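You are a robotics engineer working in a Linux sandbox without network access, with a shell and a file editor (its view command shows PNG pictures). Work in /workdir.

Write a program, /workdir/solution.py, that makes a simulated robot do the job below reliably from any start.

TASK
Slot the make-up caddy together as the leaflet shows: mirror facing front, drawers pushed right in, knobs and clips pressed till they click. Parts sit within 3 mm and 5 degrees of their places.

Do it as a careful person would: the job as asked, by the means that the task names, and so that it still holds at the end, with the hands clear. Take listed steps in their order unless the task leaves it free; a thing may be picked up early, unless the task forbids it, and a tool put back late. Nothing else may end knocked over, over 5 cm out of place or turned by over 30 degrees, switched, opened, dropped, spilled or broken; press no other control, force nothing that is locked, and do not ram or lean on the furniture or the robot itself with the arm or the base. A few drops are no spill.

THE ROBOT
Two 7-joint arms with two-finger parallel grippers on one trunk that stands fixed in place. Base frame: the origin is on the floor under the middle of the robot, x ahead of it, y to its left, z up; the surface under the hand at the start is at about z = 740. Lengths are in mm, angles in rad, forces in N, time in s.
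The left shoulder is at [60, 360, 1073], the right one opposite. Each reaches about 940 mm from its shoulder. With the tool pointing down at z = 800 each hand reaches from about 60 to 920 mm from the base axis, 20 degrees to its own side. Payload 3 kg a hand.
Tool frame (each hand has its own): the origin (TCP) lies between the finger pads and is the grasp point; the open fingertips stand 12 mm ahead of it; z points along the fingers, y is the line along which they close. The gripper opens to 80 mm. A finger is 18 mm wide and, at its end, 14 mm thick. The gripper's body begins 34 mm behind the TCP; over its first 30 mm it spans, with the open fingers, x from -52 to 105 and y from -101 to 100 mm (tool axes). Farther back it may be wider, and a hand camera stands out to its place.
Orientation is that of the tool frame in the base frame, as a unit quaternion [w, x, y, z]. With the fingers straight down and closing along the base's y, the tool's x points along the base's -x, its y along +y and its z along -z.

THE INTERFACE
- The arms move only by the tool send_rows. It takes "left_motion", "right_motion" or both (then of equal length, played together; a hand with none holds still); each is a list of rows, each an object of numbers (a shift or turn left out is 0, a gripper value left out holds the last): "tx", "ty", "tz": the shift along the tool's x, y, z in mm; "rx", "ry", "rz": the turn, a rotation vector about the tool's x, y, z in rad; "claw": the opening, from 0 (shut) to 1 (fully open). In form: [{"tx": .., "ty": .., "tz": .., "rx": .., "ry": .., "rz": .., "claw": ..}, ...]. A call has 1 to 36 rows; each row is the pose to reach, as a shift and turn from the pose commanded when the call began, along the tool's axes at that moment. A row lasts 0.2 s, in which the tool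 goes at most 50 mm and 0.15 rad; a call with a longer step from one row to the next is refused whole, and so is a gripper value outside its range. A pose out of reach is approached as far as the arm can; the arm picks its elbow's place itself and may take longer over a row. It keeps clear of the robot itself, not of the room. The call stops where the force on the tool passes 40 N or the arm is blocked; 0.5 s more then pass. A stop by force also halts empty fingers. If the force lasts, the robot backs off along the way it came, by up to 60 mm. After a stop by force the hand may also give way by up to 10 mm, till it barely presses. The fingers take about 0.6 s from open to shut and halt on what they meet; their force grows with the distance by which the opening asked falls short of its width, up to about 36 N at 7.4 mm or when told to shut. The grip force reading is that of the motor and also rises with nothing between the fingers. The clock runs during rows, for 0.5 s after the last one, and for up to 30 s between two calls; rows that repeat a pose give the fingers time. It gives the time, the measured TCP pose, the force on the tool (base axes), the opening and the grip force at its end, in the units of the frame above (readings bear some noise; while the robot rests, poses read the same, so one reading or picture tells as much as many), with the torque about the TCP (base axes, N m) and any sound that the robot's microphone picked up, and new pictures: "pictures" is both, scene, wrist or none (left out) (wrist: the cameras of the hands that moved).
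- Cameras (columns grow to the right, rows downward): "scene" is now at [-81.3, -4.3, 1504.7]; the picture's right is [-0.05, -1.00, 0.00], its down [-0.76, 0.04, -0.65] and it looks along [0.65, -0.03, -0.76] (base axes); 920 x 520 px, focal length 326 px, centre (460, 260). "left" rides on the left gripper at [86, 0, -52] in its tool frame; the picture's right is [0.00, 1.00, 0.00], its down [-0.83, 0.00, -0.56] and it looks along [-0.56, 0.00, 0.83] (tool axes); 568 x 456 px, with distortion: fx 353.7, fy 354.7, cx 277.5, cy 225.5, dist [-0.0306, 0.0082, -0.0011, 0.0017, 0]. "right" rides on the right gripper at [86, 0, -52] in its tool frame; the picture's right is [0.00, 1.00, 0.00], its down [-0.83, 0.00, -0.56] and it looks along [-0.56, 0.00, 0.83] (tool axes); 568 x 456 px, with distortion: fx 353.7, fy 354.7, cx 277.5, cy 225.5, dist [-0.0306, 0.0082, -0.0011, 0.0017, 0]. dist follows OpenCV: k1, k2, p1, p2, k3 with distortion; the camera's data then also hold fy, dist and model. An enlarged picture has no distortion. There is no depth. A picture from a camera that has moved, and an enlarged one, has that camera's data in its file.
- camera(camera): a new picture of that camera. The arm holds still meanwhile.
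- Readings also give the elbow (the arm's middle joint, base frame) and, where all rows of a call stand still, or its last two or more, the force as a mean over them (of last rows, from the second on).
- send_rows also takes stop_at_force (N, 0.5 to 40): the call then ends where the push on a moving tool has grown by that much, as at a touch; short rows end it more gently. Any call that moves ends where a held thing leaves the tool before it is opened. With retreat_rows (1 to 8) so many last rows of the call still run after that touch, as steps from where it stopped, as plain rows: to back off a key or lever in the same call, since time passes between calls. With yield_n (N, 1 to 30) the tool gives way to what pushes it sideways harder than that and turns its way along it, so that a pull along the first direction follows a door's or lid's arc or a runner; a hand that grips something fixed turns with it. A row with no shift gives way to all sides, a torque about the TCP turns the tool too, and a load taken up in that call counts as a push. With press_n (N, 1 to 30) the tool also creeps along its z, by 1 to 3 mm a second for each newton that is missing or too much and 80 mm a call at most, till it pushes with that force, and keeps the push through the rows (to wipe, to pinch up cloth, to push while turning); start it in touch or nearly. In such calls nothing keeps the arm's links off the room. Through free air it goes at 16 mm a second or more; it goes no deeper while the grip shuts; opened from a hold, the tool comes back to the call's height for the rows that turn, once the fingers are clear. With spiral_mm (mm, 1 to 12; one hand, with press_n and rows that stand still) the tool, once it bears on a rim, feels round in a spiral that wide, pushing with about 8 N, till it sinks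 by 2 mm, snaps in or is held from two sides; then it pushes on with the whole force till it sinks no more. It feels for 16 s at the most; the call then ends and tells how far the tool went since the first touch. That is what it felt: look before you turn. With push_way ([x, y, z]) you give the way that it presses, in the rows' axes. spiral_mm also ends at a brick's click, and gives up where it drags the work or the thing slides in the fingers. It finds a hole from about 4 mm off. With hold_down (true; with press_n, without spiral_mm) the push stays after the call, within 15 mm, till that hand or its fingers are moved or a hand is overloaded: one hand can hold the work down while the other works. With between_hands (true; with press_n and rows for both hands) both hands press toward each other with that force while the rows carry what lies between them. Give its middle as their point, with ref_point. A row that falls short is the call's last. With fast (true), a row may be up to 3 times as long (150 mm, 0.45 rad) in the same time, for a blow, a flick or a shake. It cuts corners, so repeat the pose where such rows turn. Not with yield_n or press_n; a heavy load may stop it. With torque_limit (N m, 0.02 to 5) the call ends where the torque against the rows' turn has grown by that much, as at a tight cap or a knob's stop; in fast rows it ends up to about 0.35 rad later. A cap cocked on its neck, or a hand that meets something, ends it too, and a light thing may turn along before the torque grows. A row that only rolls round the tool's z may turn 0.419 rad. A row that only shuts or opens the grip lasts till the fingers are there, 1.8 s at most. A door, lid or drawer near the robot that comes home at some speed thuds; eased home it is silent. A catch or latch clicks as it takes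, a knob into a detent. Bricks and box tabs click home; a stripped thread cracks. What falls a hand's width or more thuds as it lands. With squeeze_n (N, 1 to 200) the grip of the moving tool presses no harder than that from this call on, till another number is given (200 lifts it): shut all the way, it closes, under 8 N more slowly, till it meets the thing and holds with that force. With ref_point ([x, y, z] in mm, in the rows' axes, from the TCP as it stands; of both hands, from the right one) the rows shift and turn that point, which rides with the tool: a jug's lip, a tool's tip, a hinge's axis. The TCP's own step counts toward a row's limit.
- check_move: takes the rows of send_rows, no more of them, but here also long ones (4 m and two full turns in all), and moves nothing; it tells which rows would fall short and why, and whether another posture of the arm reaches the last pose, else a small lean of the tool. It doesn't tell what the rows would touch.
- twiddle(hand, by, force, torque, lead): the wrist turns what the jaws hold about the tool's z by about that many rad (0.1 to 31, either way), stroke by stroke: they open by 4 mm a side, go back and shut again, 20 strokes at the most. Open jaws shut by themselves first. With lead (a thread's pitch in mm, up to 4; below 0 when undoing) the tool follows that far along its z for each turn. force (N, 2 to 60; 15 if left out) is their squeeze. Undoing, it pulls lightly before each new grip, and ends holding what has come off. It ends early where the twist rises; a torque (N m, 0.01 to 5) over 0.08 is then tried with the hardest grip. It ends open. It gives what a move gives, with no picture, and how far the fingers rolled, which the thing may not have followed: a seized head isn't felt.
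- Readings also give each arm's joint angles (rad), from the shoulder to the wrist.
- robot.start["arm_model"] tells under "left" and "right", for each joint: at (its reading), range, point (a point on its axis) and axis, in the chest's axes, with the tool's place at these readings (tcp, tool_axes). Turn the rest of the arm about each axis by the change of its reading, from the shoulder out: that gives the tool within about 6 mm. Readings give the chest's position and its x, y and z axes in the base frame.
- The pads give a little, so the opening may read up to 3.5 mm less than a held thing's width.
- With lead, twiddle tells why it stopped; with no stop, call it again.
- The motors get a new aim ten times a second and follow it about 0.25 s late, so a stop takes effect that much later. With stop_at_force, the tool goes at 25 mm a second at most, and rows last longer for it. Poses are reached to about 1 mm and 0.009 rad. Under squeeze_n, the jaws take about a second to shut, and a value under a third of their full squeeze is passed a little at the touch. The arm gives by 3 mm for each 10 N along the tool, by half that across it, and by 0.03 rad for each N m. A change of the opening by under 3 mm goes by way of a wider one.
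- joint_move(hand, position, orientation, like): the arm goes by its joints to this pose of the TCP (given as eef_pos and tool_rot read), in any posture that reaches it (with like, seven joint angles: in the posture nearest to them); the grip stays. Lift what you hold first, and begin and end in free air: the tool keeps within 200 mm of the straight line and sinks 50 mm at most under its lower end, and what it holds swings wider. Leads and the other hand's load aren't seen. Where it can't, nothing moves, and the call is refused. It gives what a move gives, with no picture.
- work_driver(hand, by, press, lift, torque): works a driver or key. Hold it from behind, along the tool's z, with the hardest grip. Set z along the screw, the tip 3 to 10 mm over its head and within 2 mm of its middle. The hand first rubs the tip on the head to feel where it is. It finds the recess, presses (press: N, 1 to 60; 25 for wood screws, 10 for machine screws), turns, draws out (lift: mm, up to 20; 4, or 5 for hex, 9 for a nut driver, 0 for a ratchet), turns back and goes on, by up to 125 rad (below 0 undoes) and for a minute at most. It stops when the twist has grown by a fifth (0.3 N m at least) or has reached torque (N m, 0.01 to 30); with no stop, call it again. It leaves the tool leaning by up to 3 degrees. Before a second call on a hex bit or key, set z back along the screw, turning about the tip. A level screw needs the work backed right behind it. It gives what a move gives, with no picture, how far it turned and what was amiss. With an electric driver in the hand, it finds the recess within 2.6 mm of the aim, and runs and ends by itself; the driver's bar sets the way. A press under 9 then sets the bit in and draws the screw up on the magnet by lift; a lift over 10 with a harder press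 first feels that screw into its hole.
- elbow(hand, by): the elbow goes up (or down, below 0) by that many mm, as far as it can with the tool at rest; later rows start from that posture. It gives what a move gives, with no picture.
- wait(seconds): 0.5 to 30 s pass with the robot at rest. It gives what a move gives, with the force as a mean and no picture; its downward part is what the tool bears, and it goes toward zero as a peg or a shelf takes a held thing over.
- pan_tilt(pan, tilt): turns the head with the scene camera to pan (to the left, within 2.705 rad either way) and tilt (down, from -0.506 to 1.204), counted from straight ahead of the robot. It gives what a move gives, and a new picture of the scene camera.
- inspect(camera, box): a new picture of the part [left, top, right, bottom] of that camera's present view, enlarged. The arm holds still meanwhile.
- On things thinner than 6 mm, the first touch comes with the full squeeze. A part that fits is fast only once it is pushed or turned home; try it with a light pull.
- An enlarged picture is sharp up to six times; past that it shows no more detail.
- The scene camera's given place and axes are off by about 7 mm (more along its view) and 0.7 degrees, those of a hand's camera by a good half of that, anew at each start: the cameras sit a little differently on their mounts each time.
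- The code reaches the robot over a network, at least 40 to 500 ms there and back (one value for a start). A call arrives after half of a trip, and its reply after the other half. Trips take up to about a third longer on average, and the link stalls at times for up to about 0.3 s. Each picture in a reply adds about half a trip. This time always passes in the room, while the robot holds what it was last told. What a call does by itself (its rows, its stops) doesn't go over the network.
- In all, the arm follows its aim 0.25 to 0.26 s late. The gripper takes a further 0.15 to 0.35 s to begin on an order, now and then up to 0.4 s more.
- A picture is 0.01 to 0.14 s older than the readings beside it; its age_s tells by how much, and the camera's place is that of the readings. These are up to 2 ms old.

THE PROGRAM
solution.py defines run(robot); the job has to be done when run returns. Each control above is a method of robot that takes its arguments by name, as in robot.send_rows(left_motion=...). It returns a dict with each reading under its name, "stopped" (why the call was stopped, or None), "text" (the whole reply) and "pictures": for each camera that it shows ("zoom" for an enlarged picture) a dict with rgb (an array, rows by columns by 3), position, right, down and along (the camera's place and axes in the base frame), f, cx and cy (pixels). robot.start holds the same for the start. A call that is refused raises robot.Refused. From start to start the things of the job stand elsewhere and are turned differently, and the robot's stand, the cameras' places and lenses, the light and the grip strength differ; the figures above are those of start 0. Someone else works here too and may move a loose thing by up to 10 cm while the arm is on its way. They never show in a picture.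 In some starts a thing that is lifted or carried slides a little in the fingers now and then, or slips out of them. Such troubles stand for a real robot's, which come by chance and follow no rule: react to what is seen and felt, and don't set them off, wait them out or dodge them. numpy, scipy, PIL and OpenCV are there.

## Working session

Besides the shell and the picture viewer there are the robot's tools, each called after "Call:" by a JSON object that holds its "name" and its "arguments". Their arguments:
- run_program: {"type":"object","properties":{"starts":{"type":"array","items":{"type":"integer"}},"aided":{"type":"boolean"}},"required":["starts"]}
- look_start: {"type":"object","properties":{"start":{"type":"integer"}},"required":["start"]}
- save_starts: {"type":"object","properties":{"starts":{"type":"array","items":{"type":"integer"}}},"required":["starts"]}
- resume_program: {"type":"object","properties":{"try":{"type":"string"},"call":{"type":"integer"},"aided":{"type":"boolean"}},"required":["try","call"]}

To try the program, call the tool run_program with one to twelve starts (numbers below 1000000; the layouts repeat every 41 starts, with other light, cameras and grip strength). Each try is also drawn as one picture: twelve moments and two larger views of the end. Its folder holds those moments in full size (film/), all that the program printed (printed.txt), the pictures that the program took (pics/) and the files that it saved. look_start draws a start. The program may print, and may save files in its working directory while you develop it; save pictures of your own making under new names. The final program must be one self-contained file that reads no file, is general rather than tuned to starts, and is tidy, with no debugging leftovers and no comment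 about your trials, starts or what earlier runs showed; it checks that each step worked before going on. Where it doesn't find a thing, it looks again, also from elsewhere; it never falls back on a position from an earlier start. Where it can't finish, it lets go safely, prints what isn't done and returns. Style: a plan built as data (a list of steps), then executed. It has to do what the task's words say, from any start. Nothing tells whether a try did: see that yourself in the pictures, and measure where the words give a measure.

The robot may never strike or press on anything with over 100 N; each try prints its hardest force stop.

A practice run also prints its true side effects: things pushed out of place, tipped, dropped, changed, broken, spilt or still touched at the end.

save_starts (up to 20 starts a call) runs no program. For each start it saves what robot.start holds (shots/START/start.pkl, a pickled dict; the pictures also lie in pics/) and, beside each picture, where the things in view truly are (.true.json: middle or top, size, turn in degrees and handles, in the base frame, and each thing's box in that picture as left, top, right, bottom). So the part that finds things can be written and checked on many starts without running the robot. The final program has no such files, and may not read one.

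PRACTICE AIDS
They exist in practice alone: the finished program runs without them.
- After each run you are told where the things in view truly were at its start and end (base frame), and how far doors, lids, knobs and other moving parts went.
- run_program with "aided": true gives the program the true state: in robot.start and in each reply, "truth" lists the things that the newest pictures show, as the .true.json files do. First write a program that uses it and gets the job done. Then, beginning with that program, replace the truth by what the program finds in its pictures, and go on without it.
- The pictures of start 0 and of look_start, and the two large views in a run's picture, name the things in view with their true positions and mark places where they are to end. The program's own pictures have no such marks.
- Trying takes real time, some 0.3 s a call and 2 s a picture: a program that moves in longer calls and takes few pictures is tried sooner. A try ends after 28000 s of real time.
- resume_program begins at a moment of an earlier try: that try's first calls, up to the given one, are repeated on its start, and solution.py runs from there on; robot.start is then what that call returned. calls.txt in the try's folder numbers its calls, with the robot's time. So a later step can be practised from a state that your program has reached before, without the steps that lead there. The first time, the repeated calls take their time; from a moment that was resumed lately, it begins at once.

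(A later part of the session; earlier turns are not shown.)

```bash
cd /workdir; cat src/30* src/40*
```

```text
# ---------------------------------------------------------------------- seeing

# log(red / green) and log(blue / green) of each material
TINTS = {'white': (.04, .03), 'table': (.13, -.32), 'pink': (.40, .06), 'purple': (.16, .34),
         'teal': (-.55, -.10), 'brown': (.40, -.52), 'brass': (.22, -.75)}
DIRECTIONS = 8
VIEW_PLAY = (.25, .25, .25, .04, .04, .04)


class View:
    """An undistorted picture with its camera's pose (x right, y down, z ahead)."""

    def __init__(self, picture, pose, screens=(), cast=(0, 0)):
        self.pose, self.screens = pose, screens
        self.focal, self.centre = picture['f'], np.array([picture['cx'], picture['cy']])
        self.rgb = picture['rgb']
        self.image = cv2.GaussianBlur(self.rgb.astype(np.float32), (0, 0), .9)
        self.size = np.array(self.image.shape[1::-1])
        logs = np.log(self.image + 2)
        self.tint = logs[..., [0, 2]] - logs[..., [1]] - np.float32(cast)
        self.material = np.argmin([((self.tint - np.float32(t)) ** 2).sum(-1) for t in TINTS.values()], 0)
        self.edge_maps = {}

    def project(self, points):
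        """Pixels and depths of points in the room."""
        local = place(inv(self.pose), points)
        depth = np.maximum(local[..., 2], 1.)
        return local[..., :2] / depth[..., None] * self.focal + self.centre, depth

    def holds(self, pixels, border=4):
        return ((pixels >= border) & (pixels < self.size - border)).all(-1)

    def look_up(self, image, pixels, *layer):
        cell = np.clip(pixels + .5, 0, self.size - 1).astype(int)
        return image[(*layer, cell[..., 1], cell[..., 0])]

    def on_level(self, pixels, z):
        """Where the rays through the pixels meet the level z."""
        flat = (np.asarray(pixels, float) - self.centre) / self.focal
        rays = np.concatenate([flat, np.ones_like(flat[..., :1])], -1) @ self.pose[:3, :3].T
        return self.pose[:3, 3] + rays * (z - self.pose[2, 3]) / np.minimum(rays[..., 2:], -1e-3)

    def mask(self, colour):
        return (self.material == list(TINTS).index(colour)) & (self.image.max(-1) > 22)

    def edge_map(self, colour):
        """For each direction, how many pixels it is to the next such edge beside that colour."""
        if colour not in self.edge_maps:
            logs = np.log(self.image + 25)
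            dx, dy = (np.int16(cv2.Sobel(logs, cv2.CV_32F, *d) * 250) for d in ((1, 0), (0, 1)))
            edges = (cv2.Canny(dx, dy, 22, 45, L2gradient=True) > 0) & (
                cv2.dilate(np.uint8(self.mask(colour)), np.ones((7, 7))) > 0)
            dx, dy = np.float32(dx), np.float32(dy)
            across = np.arctan2(2 * (dx * dy).sum(-1), (dx * dx - dy * dy).sum(-1)) / (2 * np.pi) * DIRECTIONS
            off = [abs((across - k + DIRECTIONS / 2) % DIRECTIONS - DIRECTIONS / 2) for k in range(DIRECTIONS)]
            self.edge_maps[colour] = np.stack([
                cv2.distanceTransform(np.uint8(~(edges & (o < 1))), cv2.DIST_L2, 3) for o in off])
        return self.edge_maps[colour]

    def across(self, points, directions):
        """Pixels, depths, and the normals in the picture, of edge samples."""
        pixels, depth = self.project(points)
        along = unit(self.project(points + directions * .1)[0] - pixels)
        return pixels, depth, along[:, ::-1] * [-1, 1]

    def nearest_edge(self, pixels, normals, reach):
        """How far along its normal each pixel's likeliest edge is, and how clear it is (0 to 1)."""
        steps = np.arange(-np.ceil(reach) - 1.5, np.ceil(reach) + 1.6, .5)
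        profile = 0
        for aside in (-1.5, 0, 1.5):
            at = np.float32((pixels + aside * normals[:, ::-1] * [1, -1])[:, None] + steps[:, None] * normals[:, None])
            profile = profile + cv2.remap(self.image, at, None, cv2.INTER_CUBIC, borderMode=cv2.BORDER_REPLICATE) / 3
        slope = np.linalg.norm(profile[:, 2:] - profile[:, :-2], axis=2)
        slope /= .02 * profile.mean((1, 2))[:, None] + 1.2
        before, here, after, steps = slope[:, :-2], slope[:, 1:-1], slope[:, 2:], steps[2:-2]
        clear = here ** 2 / (here ** 2 + 1) * ((here >= before) & (here >= after) & (here > .5))
        best = (np.arange(len(pixels)), (clear * here ** .25 * np.exp(-(steps / reach) ** 2)).argmax(1))
        bend = np.minimum(before[best] - 2 * here[best] + after[best], -1e-6)
        return steps[best[1]] + .25 * np.clip((before[best] - after[best]) / bend, -2, 2), clear[best]

    def unhidden(self, points, scene):
        seen = self.holds(self.project(points)[0])
        return seen & ~hidden_from(self.pose[:3, 3], points, [*scene, *self.screens], seen)

    def edges_of(self, bodies, scene):
        """Places and directions of the bodies' edges that the picture should show."""
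        found = []
        for body in bodies:
            table, pose = body.shape.edges, body.pose
            sight = unit(place(inv(pose), self.pose[:3, 3]) - table[:, :3])
            least, most = np.sort([(table[:, k:k + 3] * sight).sum(1) for k in (6, 9)], 0)
            shown = np.where(table[:, 12] > 0, most > .18, (most > 0) & (least <= 0))
            shown &= ((least > 0) | (table[:, 13] == 0)) & (abs((table[:, 3:6] * sight).sum(1)) < .95)
            found.append(np.c_[place(pose, table[shown, :3]), table[shown, 3:6] @ pose[:3, :3].T])
        found = np.vstack(found)
        found = found[self.unhidden(found[:, :3], scene)]
        return found[:, :3], found[:, 3:]

    def skin_of(self, bodies, scene):
        """Points on the bodies that the picture should show, and the number of each one's material."""
        points = [body.points for body in bodies]
        kinds = np.repeat([list(TINTS).index(body.shape.colour) for body in bodies], [len(p) for p in points])
        seen = self.unhidden(np.vstack(points), scene)
        return np.vstack(points)[seen], kinds[seen]


def hidden_from(eye, points, bodies, asked=True):
    hidden = np.zeros(len(points), bool)
    for body in bodies:
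        rest, back = np.flatnonzero(asked & ~hidden), inv(body.pose)
        if len(rest):
            hidden[rest] = body.shape.hides(place(back, points[rest]), place(back, eye))
    return hidden


class Guess:
    """Bodies that move as one with the first, and how far off (mm, degrees) they may be along an anchor's axes."""

    def __init__(self, bodies, spread, anchor=None):
        self.bodies, self.spread = bodies, np.array(spread, float)
        self.anchor = frame(*bodies[0].middle) if anchor is None else anchor
        self.first = [body.pose for body in bodies]
        self.step, self.support, self.seen = np.zeros(6), 0., 0

    def motion(self, step):
        return self.anchor @ twist(step) @ inv(self.anchor)

    def settle_at(self, step):
        self.step = step
        for body, pose in zip(self.bodies, self.first):
            body.pose = self.motion(step) @ pose


def search(guess, views, scene, tries=600, rounds=6):
    """Moves a guess to where edges and colours match best within its spread, and returns that match."""
    clues = []
    for view in views:
        points, directions = (thinned(part, 220) for part in view.edges_of(guess.bodies, scene))
        if len(points) > 5:
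            normals = view.across(points, directions)[2]
            kinds = np.round(np.arctan2(normals[:, 1], normals[:, 0]) / np.pi * DIRECTIONS).astype(int) % DIRECTIONS
            skin, materials = (thinned(part, 80) for part in view.skin_of(guess.bodies, scene))
            maps = [view.edge_map(colour) for colour in {body.shape.colour for body in guess.bodies}]
            clues.append((view, points, kinds, np.bincount(kinds)[kinds] ** -.5, np.min(maps, 0), skin, materials))
    if not clues:
        return 0.

    def match(steps, tolerance):
        motions, total = guess.motion(steps) @ inv(guess.motion(guess.step)), 0
        for view, points, kinds, weights, edge_map, skin, materials in clues:
            pixels, depth = view.project(place(motions, points))
            off = view.look_up(edge_map, pixels, kinds) / np.maximum(tolerance * view.focal / depth, 1.2)
            total = total + np.where(view.holds(pixels), 1 / (1 + off ** 2), .3) @ weights / weights.sum()
            if len(skin):
                total += .4 * (view.look_up(view.material, view.project(place(motions, skin))[0]) == materials).mean(1)
        return total / len(clues) - .004 * ((steps / guess.spread) ** 2).sum(1)

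    dice = np.random.default_rng(0)
    best, spread = guess.step[None], guess.spread
    tolerance = max(.35 * spread[:3].max(), .6)
    for _ in range(rounds):
        steps = np.vstack([best, best[dice.integers(len(best), size=tries)] + dice.normal(size=(tries, 6)) * spread])
        scores = match(steps, tolerance)
        best = steps[np.argsort(-scores)[:tries // 30]]
        spread, tolerance = spread * .55, max(tolerance * .6, .4)
    guess.settle_at(best[0])
    return scores.max()


def refine(guesses, views, scene):
    """Fits the guesses to the edges in all views at once; each view may be a little off as well."""
    spreads = np.array([guess.spread for guess in guesses] + [VIEW_PLAY] * len(views))
    state = np.array([guess.step for guess in guesses] + [np.zeros(6)] * len(views))
    first = [view.pose for view in views]

    def pull(gradient, points, pose):
        turn = np.cross(points - pose[:3, 3], gradient) * np.radians(1)
        return np.c_[gradient @ pose[:3, :3], turn @ pose[:3, :3]]

    for reach in (4, 3, 2, 1.5):
        rows = []
        for (v, view), (g, guess) in itertools.product(enumerate(views), enumerate(guesses)):
            points, directions = view.edges_of(guess.bodies, scene)
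            if not len(points):
                continue
            pixels, depth, normals = view.across(points, directions)
            offset, clear = view.nearest_edge(pixels, normals, reach)
            slant = ((pixels - view.centre) * normals).sum(1)
            gradient = np.c_[normals * view.focal, -slant] @ view.pose[:3, :3].T / depth[:, None]
            jacobian = np.zeros((len(points), *state.shape))
            jacobian[:, g] = pull(gradient, points, guess.anchor @ frame(*guess.step[:3]))
            jacobian[:, len(guesses) + v] = -pull(gradient, points, view.pose)
            noise = np.hypot(.4, .15 * view.focal / depth)
            rows.append((jacobian.reshape(len(points), -1) / noise[:, None], offset / noise, clear,
                         np.full(len(points), g)))
        if not rows:
            break
        jacobian, offset, clear, owner = (np.concatenate(part) for part in zip(*rows))
        change, prior = np.zeros(state.size), spreads.ravel() ** -2.
        for slack in (reach, reach / 2, 1, 1):
            weight = .5 * clear / (1 + ((offset - jacobian @ change) / max(slack, 1)) ** 2)
            change = np.linalg.solve((jacobian.T * weight) @ jacobian + np.diag(prior),
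                                     jacobian.T @ (weight * offset) - prior * state.ravel())
        state += change.reshape(state.shape)
        agrees = (clear > .3) & (abs(offset - jacobian @ change) < 2)
        for g, guess in enumerate(guesses):
            guess.settle_at(state[g])
            guess.seen = int((owner == g).sum())
            guess.support = agrees[owner == g].sum() / max(guess.seen, 8)
        for view, pose, step in zip(views, first, state[len(guesses):]):
            view.pose = pose @ twist(step)
    for view, pose in zip(views, first):
        view.pose = pose


def fit(guesses, views, scene):
    for guess in guesses:
        search(guess, views, scene)
    refine(guesses, views, scene)
    return min(guess.support for guess in guesses)


def match_template(view, bodies, poses, allowed=None, most=240):
    """How well the picture's colours suit the bodies, with the first of them at each of the poses."""
    back = inv(bodies[0].pose)
    points = thinned(np.vstack([place(back, body.points) for body in bodies]), most)
    kinds = thinned(np.concatenate([[list(TINTS).index(b.shape.colour)] * len(b.points) for b in bodies]), most)
    material = view.material if allowed is None else np.where(allowed, view.material, -1)
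    scores = []
    for some in np.array_split(poses, len(poses) // 2000 + 1):
        pixels = view.project(place(some, points))[0]
        scores.append(((view.look_up(material, pixels) == kinds) & view.holds(pixels, 0)).mean(1))
    return np.concatenate(scores)


def colour_match(view, body, allowed, scene):
    """How much of the body shows its colour, times how much of that colour round it the body explains."""
    skin = view.skin_of([body], scene)[0]
    around = view.project(padded(body.points, 4))[0]
    pixels = thinned(np.argwhere(allowed)[:, ::-1], 20000)
    hull = cv2.fillConvexPoly(np.zeros(allowed.shape, np.uint8), cv2.convexHull(np.int32(around)), 1)
    pixels = thinned(pixels[view.look_up(hull, pixels) > 0], 400)
    if len(skin) < 10 or not len(pixels):
        return 0.
    explained = hidden_from(view.pose[:3, 3], view.on_level(pixels, body.points[:, 2].min() - 1), [body])
    return min(view.look_up(allowed, view.project(skin)[0]).mean() + .15, 1) * min(explained.mean() + .15, 1)


def find(group, view, others, level, inside):
    """Looks for the group's first body, at rest, among those pixels of its colour that the others don't explain.
    level is the table's; inside tells where to look at all. Returns how sure it is and the body's pose."""
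    body, eye, before = group[0], view.pose[:3, 3], group[0].local
    shape = body.shape
    pixels = np.argwhere(view.mask(shape.colour)[::2, ::2])[:, ::-1] * 2
    alike = [other for other in others if other.shape.colour == shape.colour]
    pixels = pixels[~hidden_from(eye, view.on_level(pixels, level), alike + list(view.screens))]
    seeds = []
    for rest, turns in shape.rests:
        middle = place(rest, shape.middle)
        spots = view.on_level(pixels, level + middle[2])
        free = inside(spots)
        free &= ~hidden_from(eye, spots, others, free)
        allowed = np.zeros(view.material.shape, np.uint8)
        allowed[pixels[free, 1], pixels[free, 0]] = 1
        allowed = cv2.morphologyEx(cv2.dilate(allowed, np.ones((3, 3))), cv2.MORPH_OPEN, np.ones((4, 4)))
        closed = np.argwhere(cv2.morphologyEx(allowed, cv2.MORPH_CLOSE, np.ones((41, 41))))
        if len(closed) < 20:
            continue
        spots = view.on_level(closed[np.random.default_rng(0).integers(len(closed), size=700), ::-1], level + middle[2])
        shifts = twist(np.c_[spots - [0, 0, middle[2]], np.zeros_like(spots)])
        poses = np.concatenate([shifts @ frame(rz=turn) @ frame(*-middle[:2]) @ rest for turn in range(0, turns, 12)])
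        body.pose = poses[0]
        scores = match_template(view, [body], poses, allowed > 0, 80)
        for _ in range(8):
            seed = poses[scores.argmax()]
            if scores.max() > .4:
                seeds.append((seed, allowed > 0))
            apart = untwist(inv(seed) @ poses)
            scores[(np.linalg.norm(apart[:, :3], axis=1) < shape.size / 4) & (np.linalg.norm(apart[:, 3:], axis=1) < 30)] = 0
    best = 0., None
    for seed, allowed in seeds:
        body.pose = seed
        doubt = min(shape.size / 10, 6)
        guess = Guess(group, (doubt, doubt, .6, .5, .5, 5))
        search(guess, [view], others + group, tries=240, rounds=5)
        refine([guess], [view], others + group)
        quality = guess.support * colour_match(view, body, allowed, others)
        best = max(best, (quality, body.pose), key=lambda result: result[0])
    body.local = before
    return best


# ---------------------------------------------------------------------- arms and hands

ALONG_X = frame(rx=90, rz=90)       # lays an outline into the y-z plane; its z is then the tool's x
PALM_SOLIDS = [
    Prism([(-101, -40), (-101, -100), (101, -100), (101, -40), (93, -34), (-93, -34)], -21, 21, pose=ALONG_X),
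    block(-25, 25, -101, 101, -100, -48), block(-31, 31, -60, 60, -108, -66), block(-52, -25, -17, 17, -80, -42),
    Prism([(25, -102), (40, -102), (85, -78), (85, -62), (25, -88)], -14, 14, pose=UPRIGHT),
    Prism(rounded(-46, 46, -46, 46, 40), -160, -108), block(-25, 25, 40, 88, -145, -108)]
CAMERA_BOX = block(76, 113, -22, 22, -84, -45)
FINGER_SOLIDS = [
    Prism([(-9, -6), (9, -6), (9, 9), (6, 12), (-6, 12), (-9, 9)], -14.5, 0, pose=UPRIGHT),
    Prism([(1, -3), (1, -34), (26, -34), (26, -28), (14.5, -3)], -10.5, 10.5, pose=ALONG_X)]
PALM = Shape(None, PALM_SOLIDS, step=0)
PALM_WITH_CAMERA = Shape(None, PALM_SOLIDS + [CAMERA_BOX], step=6)
FINGER = Shape(None, FINGER_SOLIDS, step=3)
FULL_OPENING = 80.


def finger_poses(opening):
    return frame(y=opening / 2), frame(y=-opening / 2, rz=180)


class Arm:
    """The kinematics of one arm; all methods work on several postures at once."""
    STRETCHED = .467        # the elbow's angle at full reach

    def __init__(self, model, chest):
        self.at, (self.low, self.high) = np.array(model['at']), np.array(model['range']).T
        self.points, self.axes = place(chest, model['point']), unit(model['axis']) @ chest[:3, :3].T
        self.tool = chest @ aim(model['tcp'], model['tool_axes'][2], model['tool_axes'][1])

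    def forward(self, joints):
        """Tool poses, and each joint's point and axis."""
        pose = np.broadcast_to(np.eye(4), (len(joints), 4, 4))
        points, axes = [], []
        for point, axis, angle in zip(self.points, self.axes, (joints - self.at).T):
            points.append(pose[:, :3, :3] @ point + pose[:, :3, 3])
            axes.append(pose[:, :3, :3] @ axis)
            turn = twist(np.c_[np.zeros((len(joints), 3)), np.degrees(angle)[:, None] * axis])
            turn[:, :3, 3] = point - turn[:, :3, :3] @ point
            pose = pose @ turn
        return pose @ self.tool, np.stack(points, 1), np.stack(axes, 1)

    def solve(self, poses):
        """Elbow-up postures for the tool poses, and how awkward each is (infinite if out of reach)."""
        poses = np.reshape(poses, (-1, 4, 4))
        ahead = poses[:, :3, 3] - 200 * poses[:, :3, 2] - self.points[0]
        joints = np.tile([0, .1, 0, 2., 0, 1., 0], (len(poses), 1))
        joints[:, 0] = np.arctan2(ahead[:, 1], ahead[:, 0])
        left = inv(self.forward(joints)[0]) @ poses
        joints[:, 6] = np.arctan2(left[:, 1, 0] - left[:, 0, 1], left[:, 0, 0] + left[:, 1, 1])
        floor, ceiling = np.r_[self.low[:6], -99], np.r_[self.high[:6], 99]
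        floor[3] = self.STRETCHED + .05
        for count in range(45):
            tool, points, axes = self.forward(joints)
            turn = Rotation.from_matrix(poses[:, :3, :3] @ np.swapaxes(tool[:, :3, :3], 1, 2)).as_rotvec()
            miss = np.c_[(poses - tool)[:, :3, 3] / 300, turn]
            jacobian = np.concatenate([np.cross(axes, tool[:, None, :3, 3] - points) / 300, axes], 2)
            inverse = jacobian @ inv(np.swapaxes(jacobian, 1, 2) @ jacobian + 5e-4 * np.eye(6))
            wish = -joints * [0, 0, .6, 0, .1, 0, 0] * (count < 35)
            change = wish + (inverse @ (miss - (wish[:, None] @ jacobian)[:, 0])[..., None])[..., 0]
            joints = np.clip(joints + change / np.maximum(abs(change).max(1, keepdims=True) / .4, 1), floor, ceiling)
        middle = (self.low[6] + self.high[6]) / 2
        joints[:, 6] = (joints[:, 6] - middle + np.pi) % (2 * np.pi) - np.pi + middle
        room = np.minimum(joints - np.maximum(self.low, floor - .05), self.high - joints).min(1)
        awkward = .3 / np.maximum(room, .01) + np.maximum(abs(joints[:, 4]) - 1.2, 0) + np.exp(-(joints[:, 5] / .25) ** 2)
        return joints, np.where((np.linalg.norm(miss, axis=1) < 2e-3) & (room > .1), awkward, np.inf)

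    def balls(self, joints):
        """Centres and radii of balls that cover the links."""
        tool, points, axes = self.forward(joints)
        shoulder, elbow, wrist = points[:, 1], points[:, 3], points[:, 5]
        balls = [(shoulder + f * (elbow - shoulder), r) for f, r in ((.4, 95), (.7, 100), (1, 135))]
        balls += [(elbow + f * (wrist - elbow), r) for f, r in ((.25, 85), (.45, 85), (.65, 105), (.82, 115))]
        balls += [(wrist + s * axes[:, 5], 62) for s in (-68, 0, 68)]
        balls += [(tool[:, :3, 3] - back * tool[:, :3, 2], 56) for back in (170, 210, 245)]
        return np.stack([centre for centre, _ in balls], 1), np.array([radius for _, radius in balls])


def read_pose(position, quaternion):
    pose = frame(*position)
    pose[:3, :3] = Rotation.from_quat(np.roll(quaternion, -1)).as_matrix()
    return pose


class Hand:
    """One hand: its latest readings and its plain moves."""

    def __init__(self, name, robot):
        self.name, self.robot, self.other, self.load, self.busy = name, robot, None, None, False
        start = robot.start
        chest = aim(start['chest position'], start['chest axes'][2], start['chest axes'][1])
        self.arm = Arm(start['arm_model'][name], chest)
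        self.side = np.sign(self.arm.points[0, 1])
        self.read(start)
        self.camera = Camera(name, robot, start['pictures'][name], self.pose)

    def read(self, reply):
        key = self.name + '_'
        self.pose = read_pose(reply[key + 'eef_pos'], reply[key + 'tool_rot'])
        self.joints, self.force = np.array(reply[key + 'joint angles']), np.array(reply[key + 'wrist_force'])
        self.opening = reply[key + 'grip_width']

    def call(self, control, **arguments):
        """Uses a control of the robot, and tells whether it ran to its end."""
        try:
            self.reply = getattr(self.robot, control)(**arguments)
        except self.robot.Refused as refusal:
            raise Trouble(f'{control} was refused: {refusal}')
        for hand in (self, self.other):
            hand.read(self.reply)
        return not self.reply['stopped']

    def rows(self, rows, **options):
        return self.call('send_rows', **{self.name + '_motion': rows}, **options)

    def line(self, *poses, pace=20., **options):
        """Takes the tool through the poses on straight lines, at most pace mm a row."""
        path = [self.pose]
        for pose in poses:
            path.extend(between(path[-1], pose, pace, min(pace / 3 + .5, 6)))
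        for first in range(0, len(path) - 1, 35):
            steps = untwist(inv(path[first]) @ np.array(path[first + 1:first + 36])) * np.repeat([1, np.pi / 180], 3)
            rows = [dict(zip(('tx', 'ty', 'tz', 'rx', 'ry', 'rz'), step)) for step in steps.tolist()]
            if not self.rows(rows + rows[-1:], **options):
                return False
        return True

    def trim(self, goal, point=(0, 0, 0), within=.35):
        """Corrects the tool till the given point of its frame stands right."""
        for _ in range(5):
            off = np.linalg.norm(place(goal, point) - place(self.pose, point))
            if off < within and gap(goal, self.pose)[1] < .3:
                break
            self.line(goal, pace=3)

    def jump(self, pose, joints):
        """Goes to a pose by the joints."""
        quaternion = np.roll(Rotation.from_matrix(pose[:3, :3]).as_quat(), 1)
        if not self.call('joint_move', hand=self.name, position=pose[:3, 3].tolist(),
                         orientation=quaternion.tolist(), like=joints.tolist()):
            raise Trouble(f'the {self.name} arm was stopped on its way: {self.reply["stopped"]}')

    def spread(self, opening, **options):
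        if abs(opening - self.opening) > 1 or not opening:
            self.rows([{'claw': float(np.clip(opening / FULL_OPENING, 0, 1))}], **options)

    def rest(self, seconds=.5):
        self.call('wait', seconds=seconds)

    def bodies(self, pose=None, joints=None):
        """The fingers, the links and the hand with its camera, as they are now or at that pose."""
        pose, joints = (self.pose, self.joints) if pose is None else (pose, joints)
        centres, radii = self.arm.balls(joints[None])
        return [Body(self.name, FINGER, pose @ finger) for finger in finger_poses(self.opening)] + [
            Body(self.name, Shape(None, [Balls(centres[0], radii)], step=0), np.eye(4)),
            Body(self.name, PALM_WITH_CAMERA, pose)]

    def clearance(self, poses, joints, obstacles, within=10., opening=None):
        """How near the hand, its load and its arm come to the obstacles at each pose, up to within."""
        fingers = finger_poses(self.opening if opening is None else opening)
        skin = [PALM_WITH_CAMERA.skin, *[place(finger, FINGER.skin) for finger in fingers]]
        if self.load:
            skin.append(place(self.load.local, self.load.shape.skin))
        result = room_for(np.vstack(skin)[::5 if within > 15 else 1], poses, obstacles, within)
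        centres, radii = self.arm.balls(joints)
        for body in obstacles:
            found = body.shape.nearness(place(inv(body.pose), centres.reshape(-1, 3)), within + radii.max())
            result = np.minimum(result, (found.reshape(len(poses), -1) - radii).min(1))
        return result

    @contextmanager
    def reserved(self):
        """Meanwhile the hand is not sent out of the other's way."""
        before, self.busy = self.busy, True
        try:
            yield
        finally:
            self.busy = before

    def picture(self, points):
        screens = self.bodies()[:2] + [Body(self.name, PALM, self.pose)] + self.other.bodies()
        return self.camera.picture(self.pose, points, screens)


class Camera:
    """A camera, and its pose on whatever carries it."""

    def __init__(self, name, robot, picture, carrier):
        self.name, self.robot, self.cast = name, robot, np.zeros(2)
        self.mount = inv(carrier) @ aim(picture['position'], picture['along'], picture['down'])
        self.focal, self.centre = picture['f'], np.array([picture['cx'], picture['cy']])
        self.size = np.array(picture['rgb'].shape[1::-1])

    def picture(self, carrier, points, screens):
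        """An enlarged picture of the region that holds the points."""
        local = place(inv(carrier @ self.mount), points)
        pixels = local[:, :2] / np.maximum(local[:, 2:], 10) * self.focal + self.centre
        low, high = np.clip([pixels.min(0) - 10, pixels.max(0) + 10], 0, self.size)
        extent = self.size * np.clip(((high - low) / self.size).max(), 1 / 6, 1)
        corner = np.clip((low + high - extent) / 2, 0, self.size - extent)
        reply = self.robot.inspect(camera=self.name, box=[int(round(v)) for v in (*corner, *(corner + extent))])
        return View(reply['pictures']['zoom'], carrier @ self.mount, screens, self.cast)

    def balance(self, view, white, scene):
        """Learns the camera's colour cast from a white body."""
        tints = view.look_up(view.tint, view.project(view.skin_of([white], scene)[0])[0])
        self.cast = self.cast + np.clip(np.median(tints, 0) - TINTS['white'], -.1, .1)
```

```bash
cd /workdir; cat src/50* src/60*
```

```text
# ---------------------------------------------------------------------- the bench

TABLE_LEVEL = 740.
DOWN = frame(ry=180)        # the tool pointing down and closing along y


class Bench:
    """Everything that is known about the room, and the moves and looks that need that knowledge."""

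    def __init__(self, robot):
        self.robot = robot
        self.left, self.right = Hand('left', robot), Hand('right', robot)
        self.left.other, self.right.other = self.right, self.left
        self.head, self.racks = None, None
        self.things, self.surroundings = {}, []

    def __getitem__(self, name):
        return self.things[name]

    @property
    def scene(self):
        """The things whose places are known."""
        return [body for body in self.things.values() if body.known]

    def riders(self, body):
        """The body and all that rides on it."""
        return [body] + [rider for rider in self.things.values() if rider.parent is body]

    # ------------------------------------------------------------------ moving

    def obstacles(self, hand, ignore=()):
        return [body for body in self.scene + self.surroundings if body is not hand.load and body not in ignore]

    def free_way(self, hand, goal, obstacles):
        """Two postures, over the hand and over the goal, with a free swing of the joints between them."""
        def rise(pose, level):
            if pose[2, 3] > level - 15:
                return pose, hand.joints if pose is hand.pose else hand.arm.solve(pose)[0][0]
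            poses = np.array([pose, *between(pose, raised(pose, level - pose[2, 3]), 25)])
            joints, awkward = hand.arm.solve(poses)
            space = hand.clearance(poses, joints, obstacles, 16)
            smooth = np.isfinite(awkward[1:]).all() and abs(np.diff(joints, axis=0)).max() < 1
            return (poses[-1], joints[-1]) if smooth and space.min() > min(space[0], 10) - 2 else None

        for wanted, level in itertools.product((24, 10), [0, *np.arange(160, 480, 45) + TABLE_LEVEL]):
            ends = rise(hand.pose, level), rise(goal, level)
            if all(ends):
                (_, first), (_, last) = ends
                joints = np.linspace(first, last, int(abs(last - first).max() / .07) + 8)
                space = hand.clearance(hand.arm.forward(joints)[0], joints, obstacles, 30)
                if space.min() > max(wanted, min(space[0], space[-1], 24) - 3):
                    return ends
        return None

    def travel(self, hand, goal):
        """Takes the hand to the goal through free air; an idle other hand makes way."""
        other = hand.other
        joints, awkward = hand.arm.solve(goal)
        if np.isinf(awkward[0]):
            raise Trouble(f'a place is out of the {hand.name} hand\'s reach')

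        def plan():
            return self.free_way(hand, goal, self.obstacles(hand) + other.bodies())

        crowded = hand.clearance(goal[None], joints, other.bodies(), 70)[0] < 70
        way = None if crowded and not other.busy else plan()
        if not way and not other.busy:
            with hand.reserved():
                self.park(other)
            way = plan()
        if not way and not np.allclose(goal, self.parking(hand)):
            self.park(hand)
            way = plan()
        if not way:
            raise Trouble(f'there is no free way for the {hand.name} hand')
        (top, _), (over_goal, joints) = way
        arrived = top is hand.pose or hand.line(top)
        if arrived:
            hand.jump(over_goal, joints)
        if not (arrived and (over_goal is goal or hand.line(goal))):
            raise Trouble(f'the {hand.name} hand met something on its way')

    @staticmethod
    def parking(hand):
        return frame(340, hand.side * 390, TABLE_LEVEL + 400) @ DOWN

    def park(self, hand):
        if gap(hand.pose, self.parking(hand))[0] > 20:
            self.travel(hand, self.parking(hand))

    # ------------------------------------------------------------------ looking

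    def vantage(self, hand, points, headings=range(-180, 180, 20), slopes=(56, 40), distances=(270,),
                avoid=(), merit=lambda eye: 0):
        """The tool pose from which the hand's camera sees the points best, or None."""
        middle, points = points.mean(0), thinned(points, 150)
        eyes = []
        for turn, slope, distance in itertools.product(headings, slopes, distances):
            way = frame(ry=slope, rz=turn)
            eyes.append(aim(middle - distance * way[:3, 0], way[:3, 0], way[:3, 2]))
        poses = np.array(eyes) @ inv(hand.camera.mount)
        joints, awkward = hand.arm.solve(poses)
        obstacles = self.obstacles(hand) + list(avoid)
        ranked = []
        for k in np.flatnonzero(np.isfinite(awkward)):
            shown = 1 - hidden_from(eyes[k][:3, 3], points, self.scene + list(avoid)[:4]).mean()
            effort = .04 * awkward[k] + .03 * abs(joints[k] - hand.joints).max()
            ranked.append((shown + merit(eyes[k][:3, 3]) - effort, k))
        for _, k in sorted(ranked, reverse=True):
            if hand.clearance(poses[k:k + 1], joints[k:k + 1], obstacles, 40, FULL_OPENING)[0] > 32:
                return poses[k]
        return None

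    def look(self, hand, points, margin=15., **wishes):
        """Goes to a good vantage and returns a picture of the points, or None if there is no vantage."""
        pose = self.vantage(hand, points, **wishes)
        if pose is None:
            return None
        self.travel(hand, pose)
        if not hand.load:
            hand.spread(FULL_OPENING)
        return hand.picture(padded(points, margin))

    def head_picture(self, points):
        return self.head.picture(np.eye(4), points, self.left.bodies() + self.right.bodies())

    def work_area(self, points):
        local = place(inv(self.racks), points)[..., :2]
        return ((local > np.array(WORK_AREA)[:, 0]) & (local < np.array(WORK_AREA)[:, 1])).all(-1)

    def views_near(self, spot, radius):
        """Pictures of the table from the head and then from the hands, beginning round the spot."""
        def patch(centre, half):
            return centre + half * np.array([(x, y, 0) for x in (-1, 0, 1) for y in (-1, 0, 1)])

        for hand in (self.left, self.right):
            if not hand.busy:
                self.park(hand)
        yield self.head_picture(patch(spot, radius))
        spots = place(self.racks, [(x, y, 0) for x in (-110, -280, -450) for y in range(-380, 420, 195)])
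        for centre in [spot, *sorted(spots, key=lambda other: np.linalg.norm(other - spot))]:
            hands = [hand for hand in (self.left, self.right) if not hand.busy]
            hand = min(hands, key=lambda hand: np.linalg.norm(hand.arm.points[0] - centre))
            view = self.look(hand, patch(centre, 70), 60, slopes=(56, 70), distances=(300,))
            if view:
                yield view

    def locate(self, bodies, spot, radius=150.):
        """Finds the bodies, wherever on the table they are."""
        for body in bodies:
            body.parent = body.local = None
        for view in self.views_near(spot, radius):
            for body in bodies:
                if body.local is None:
                    group = self.riders(body)
                    others = [thing for thing in self.scene if thing not in group]
                    quality, pose = find(group, view, others, self.racks[2, 3], self.work_area)
                    if quality > .45:
                        body.pose = pose
            if all(body.local is not None for body in bodies):
                return
        raise Trouble('not found: ' + ', '.join(body.name for body in bodies if body.local is None))


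# ---------------------------------------------------------------------- getting to know the bench

LARGE_THINGS = {'base': BASE, 'lower drawer': DRAWER, 'upper drawer': DRAWER, 'cup': CUP,
                'shelf': SHELF, 'window board': WINDOW_BOARD}
SMALL_THINGS = {'left clip': CLIP, 'right clip': CLIP, 'lower knob': KNOB, 'upper knob': KNOB}


def racked(bench):
    """The racks and the parts that stand in them."""
    return [body for name, *_ in RACKS for body in bench.riders(bench[name])]


def set_racks(bench, pose):
    bench.racks = pose
    for name, _, local, _ in RACKS:
        bench[name].pose = pose @ local
    bench.surroundings = [Body(name, Shape(None, [solid], step=0), pose) for name, solid in SURROUNDINGS]


def levelled(pose, z):
    return frame(*pose[:2, 3], z, rz=heading(pose))


def find_racks(bench):
    """Slides the racks' colours over the whole table, then fits their edges."""
    for hand in (bench.left, bench.right):
        hand.line(raised(hand.pose, max(TABLE_LEVEL + 330 - hand.pose[2, 3], 1)))
        bench.park(hand)
    for name, shape, _, parts in RACKS:
        bench.things[name] = Body(name, shape)
        bench.things.update({part: Body(part, form, pose, bench[name]) for part, form, pose in parts})
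    grid = twist([(x, y, TABLE_LEVEL, 0, 0, turn) for x in range(550, 1050, 10) for y in range(-400, 300, 10)
                  for turn in (-12, -6, 0, 6, 12)])
    group = racked(bench)
    for pan in (0, -.4, .4):
        picture = bench.robot.pan_tilt(pan=pan, tilt=.85)['pictures']['scene']
        bench.head = Camera('scene', bench.robot, picture, np.eye(4))
        set_racks(bench, grid[0])
        view = View(picture, bench.head.mount)
        set_racks(bench, grid[match_template(view, group, grid @ RACKS[0][2]).argmax()])
        view = bench.head_picture(padded(np.vstack([body.points for body in group]), 25))
        guess = Guess(group, (8, 8, 5, .5, .5, 2))
        if fit([guess], [view], group) > .45:
            seen = guess.motion(guess.step) @ bench.racks
            set_racks(bench, levelled(seen, TABLE_LEVEL))
            bench.head.mount = bench.racks @ inv(seen) @ bench.head.mount
            bench.head.balance(bench.head_picture(bench['left post wall'].points), bench['left post wall'], group)
            return
    raise Trouble('the racks with the parts were not found')


def sight_base(bench, hand):
    """The base as the hand's camera sees it from several sides: tool poses and the base in the camera's frame."""
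    base, sightings = bench['base'], []
    ahead = np.degrees(np.arctan2(*(base.middle - hand.arm.points[0])[1::-1]))
    for turn, slope in ((0, 56), (-70, 45), (-35, 80), (70, 45), (35, 70), (0, 36)):
        view = bench.look(hand, base.points, headings=[ahead + turn * f for f in (1, .75, .5)],
                          slopes=(slope,), distances=(260, 320))
        if view and fit([Guess([base], (7, 7, 4, .5, .5, 1.5))], [view], bench.scene) > .55:
            if not sightings:
                hand.camera.balance(view, base, bench.scene)
            sightings.append((hand.pose, inv(view.pose) @ base.pose))
        elif view:
            bench.locate([base], base.middle, 280)
            sightings = []
    return sightings


def calibrate(bench):
    """Finds how the cameras really sit on the hands: every view of the base must put it in the same place."""
    base, hands = bench['base'], (bench.left, bench.right)
    corners = np.array([(x, y, 0) for x in (-90, 90) for y in (-50, 50)])
    for _ in range(3):
        sightings = [sight_base(bench, hand) for hand in hands]
        start = levelled(base.pose, TABLE_LEVEL + 12)

        def misfit(steps):
            *mounts, shift = twist(steps.reshape(3, 6))
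            off = [place(tool @ hand.camera.mount @ mount @ seen, corners) - place(start @ shift, corners)
                   for hand, mount, some in zip(hands, mounts, sightings) for tool, seen in some]
            return np.r_[np.ravel(off) / .4, steps / np.r_[4, 4, 5, .6, .6, .6, 4, 4, 5, .6, .6, .6, 50, 50, 3, .03, .03, 20]]

        result = least_squares(misfit, np.zeros(18))
        if min(map(len, sightings)) >= 4 and np.std(result.fun[:-18]) * .4 < .6:
            for hand, step in zip(hands, result.x.reshape(3, 6)):
                hand.camera.mount = hand.camera.mount @ twist(step)
            base.pose = start @ twist(result.x[12:])
            return
    raise Trouble('the hand cameras could not be calibrated')


def survey(bench):
    """Finds every thing, and brings the three cameras into agreement."""
    find_racks(bench)
    bench.things.update({name: Body(name, shape) for name, shape in {**LARGE_THINGS, **SMALL_THINGS}.items()})
    bench.locate([bench['base']], place(bench.racks, (-280, 0, 0)), 300)
    calibrate(bench)
    group = racked(bench)
    views = [bench.look(hand, np.vstack([body.points for body in bench.riders(bench[name])]), distances=(330,))
             for hand, name in ((bench.right, 'back rack'), (bench.left, 'wall rack'))]
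    guess = Guess(group, (10, 10, 1, .05, .05, 1))
    if not all(views) or fit([guess], views, bench.scene) < .5:
        raise Trouble('the racks were not seen from near by')
    seen = guess.motion(guess.step) @ bench.racks
    bench.head.mount = seen @ inv(bench.racks) @ bench.head.mount
    set_racks(bench, levelled(seen, bench['base'].pose[2, 3] - 12))
    bench.locate([bench[name] for name in LARGE_THINGS if name != 'base'], place(bench.racks, (-200, 0, 0)), 400)
    bench.locate([bench[name] for name in SMALL_THINGS], place(bench.racks, (-130, 0, 0)), 170)
```

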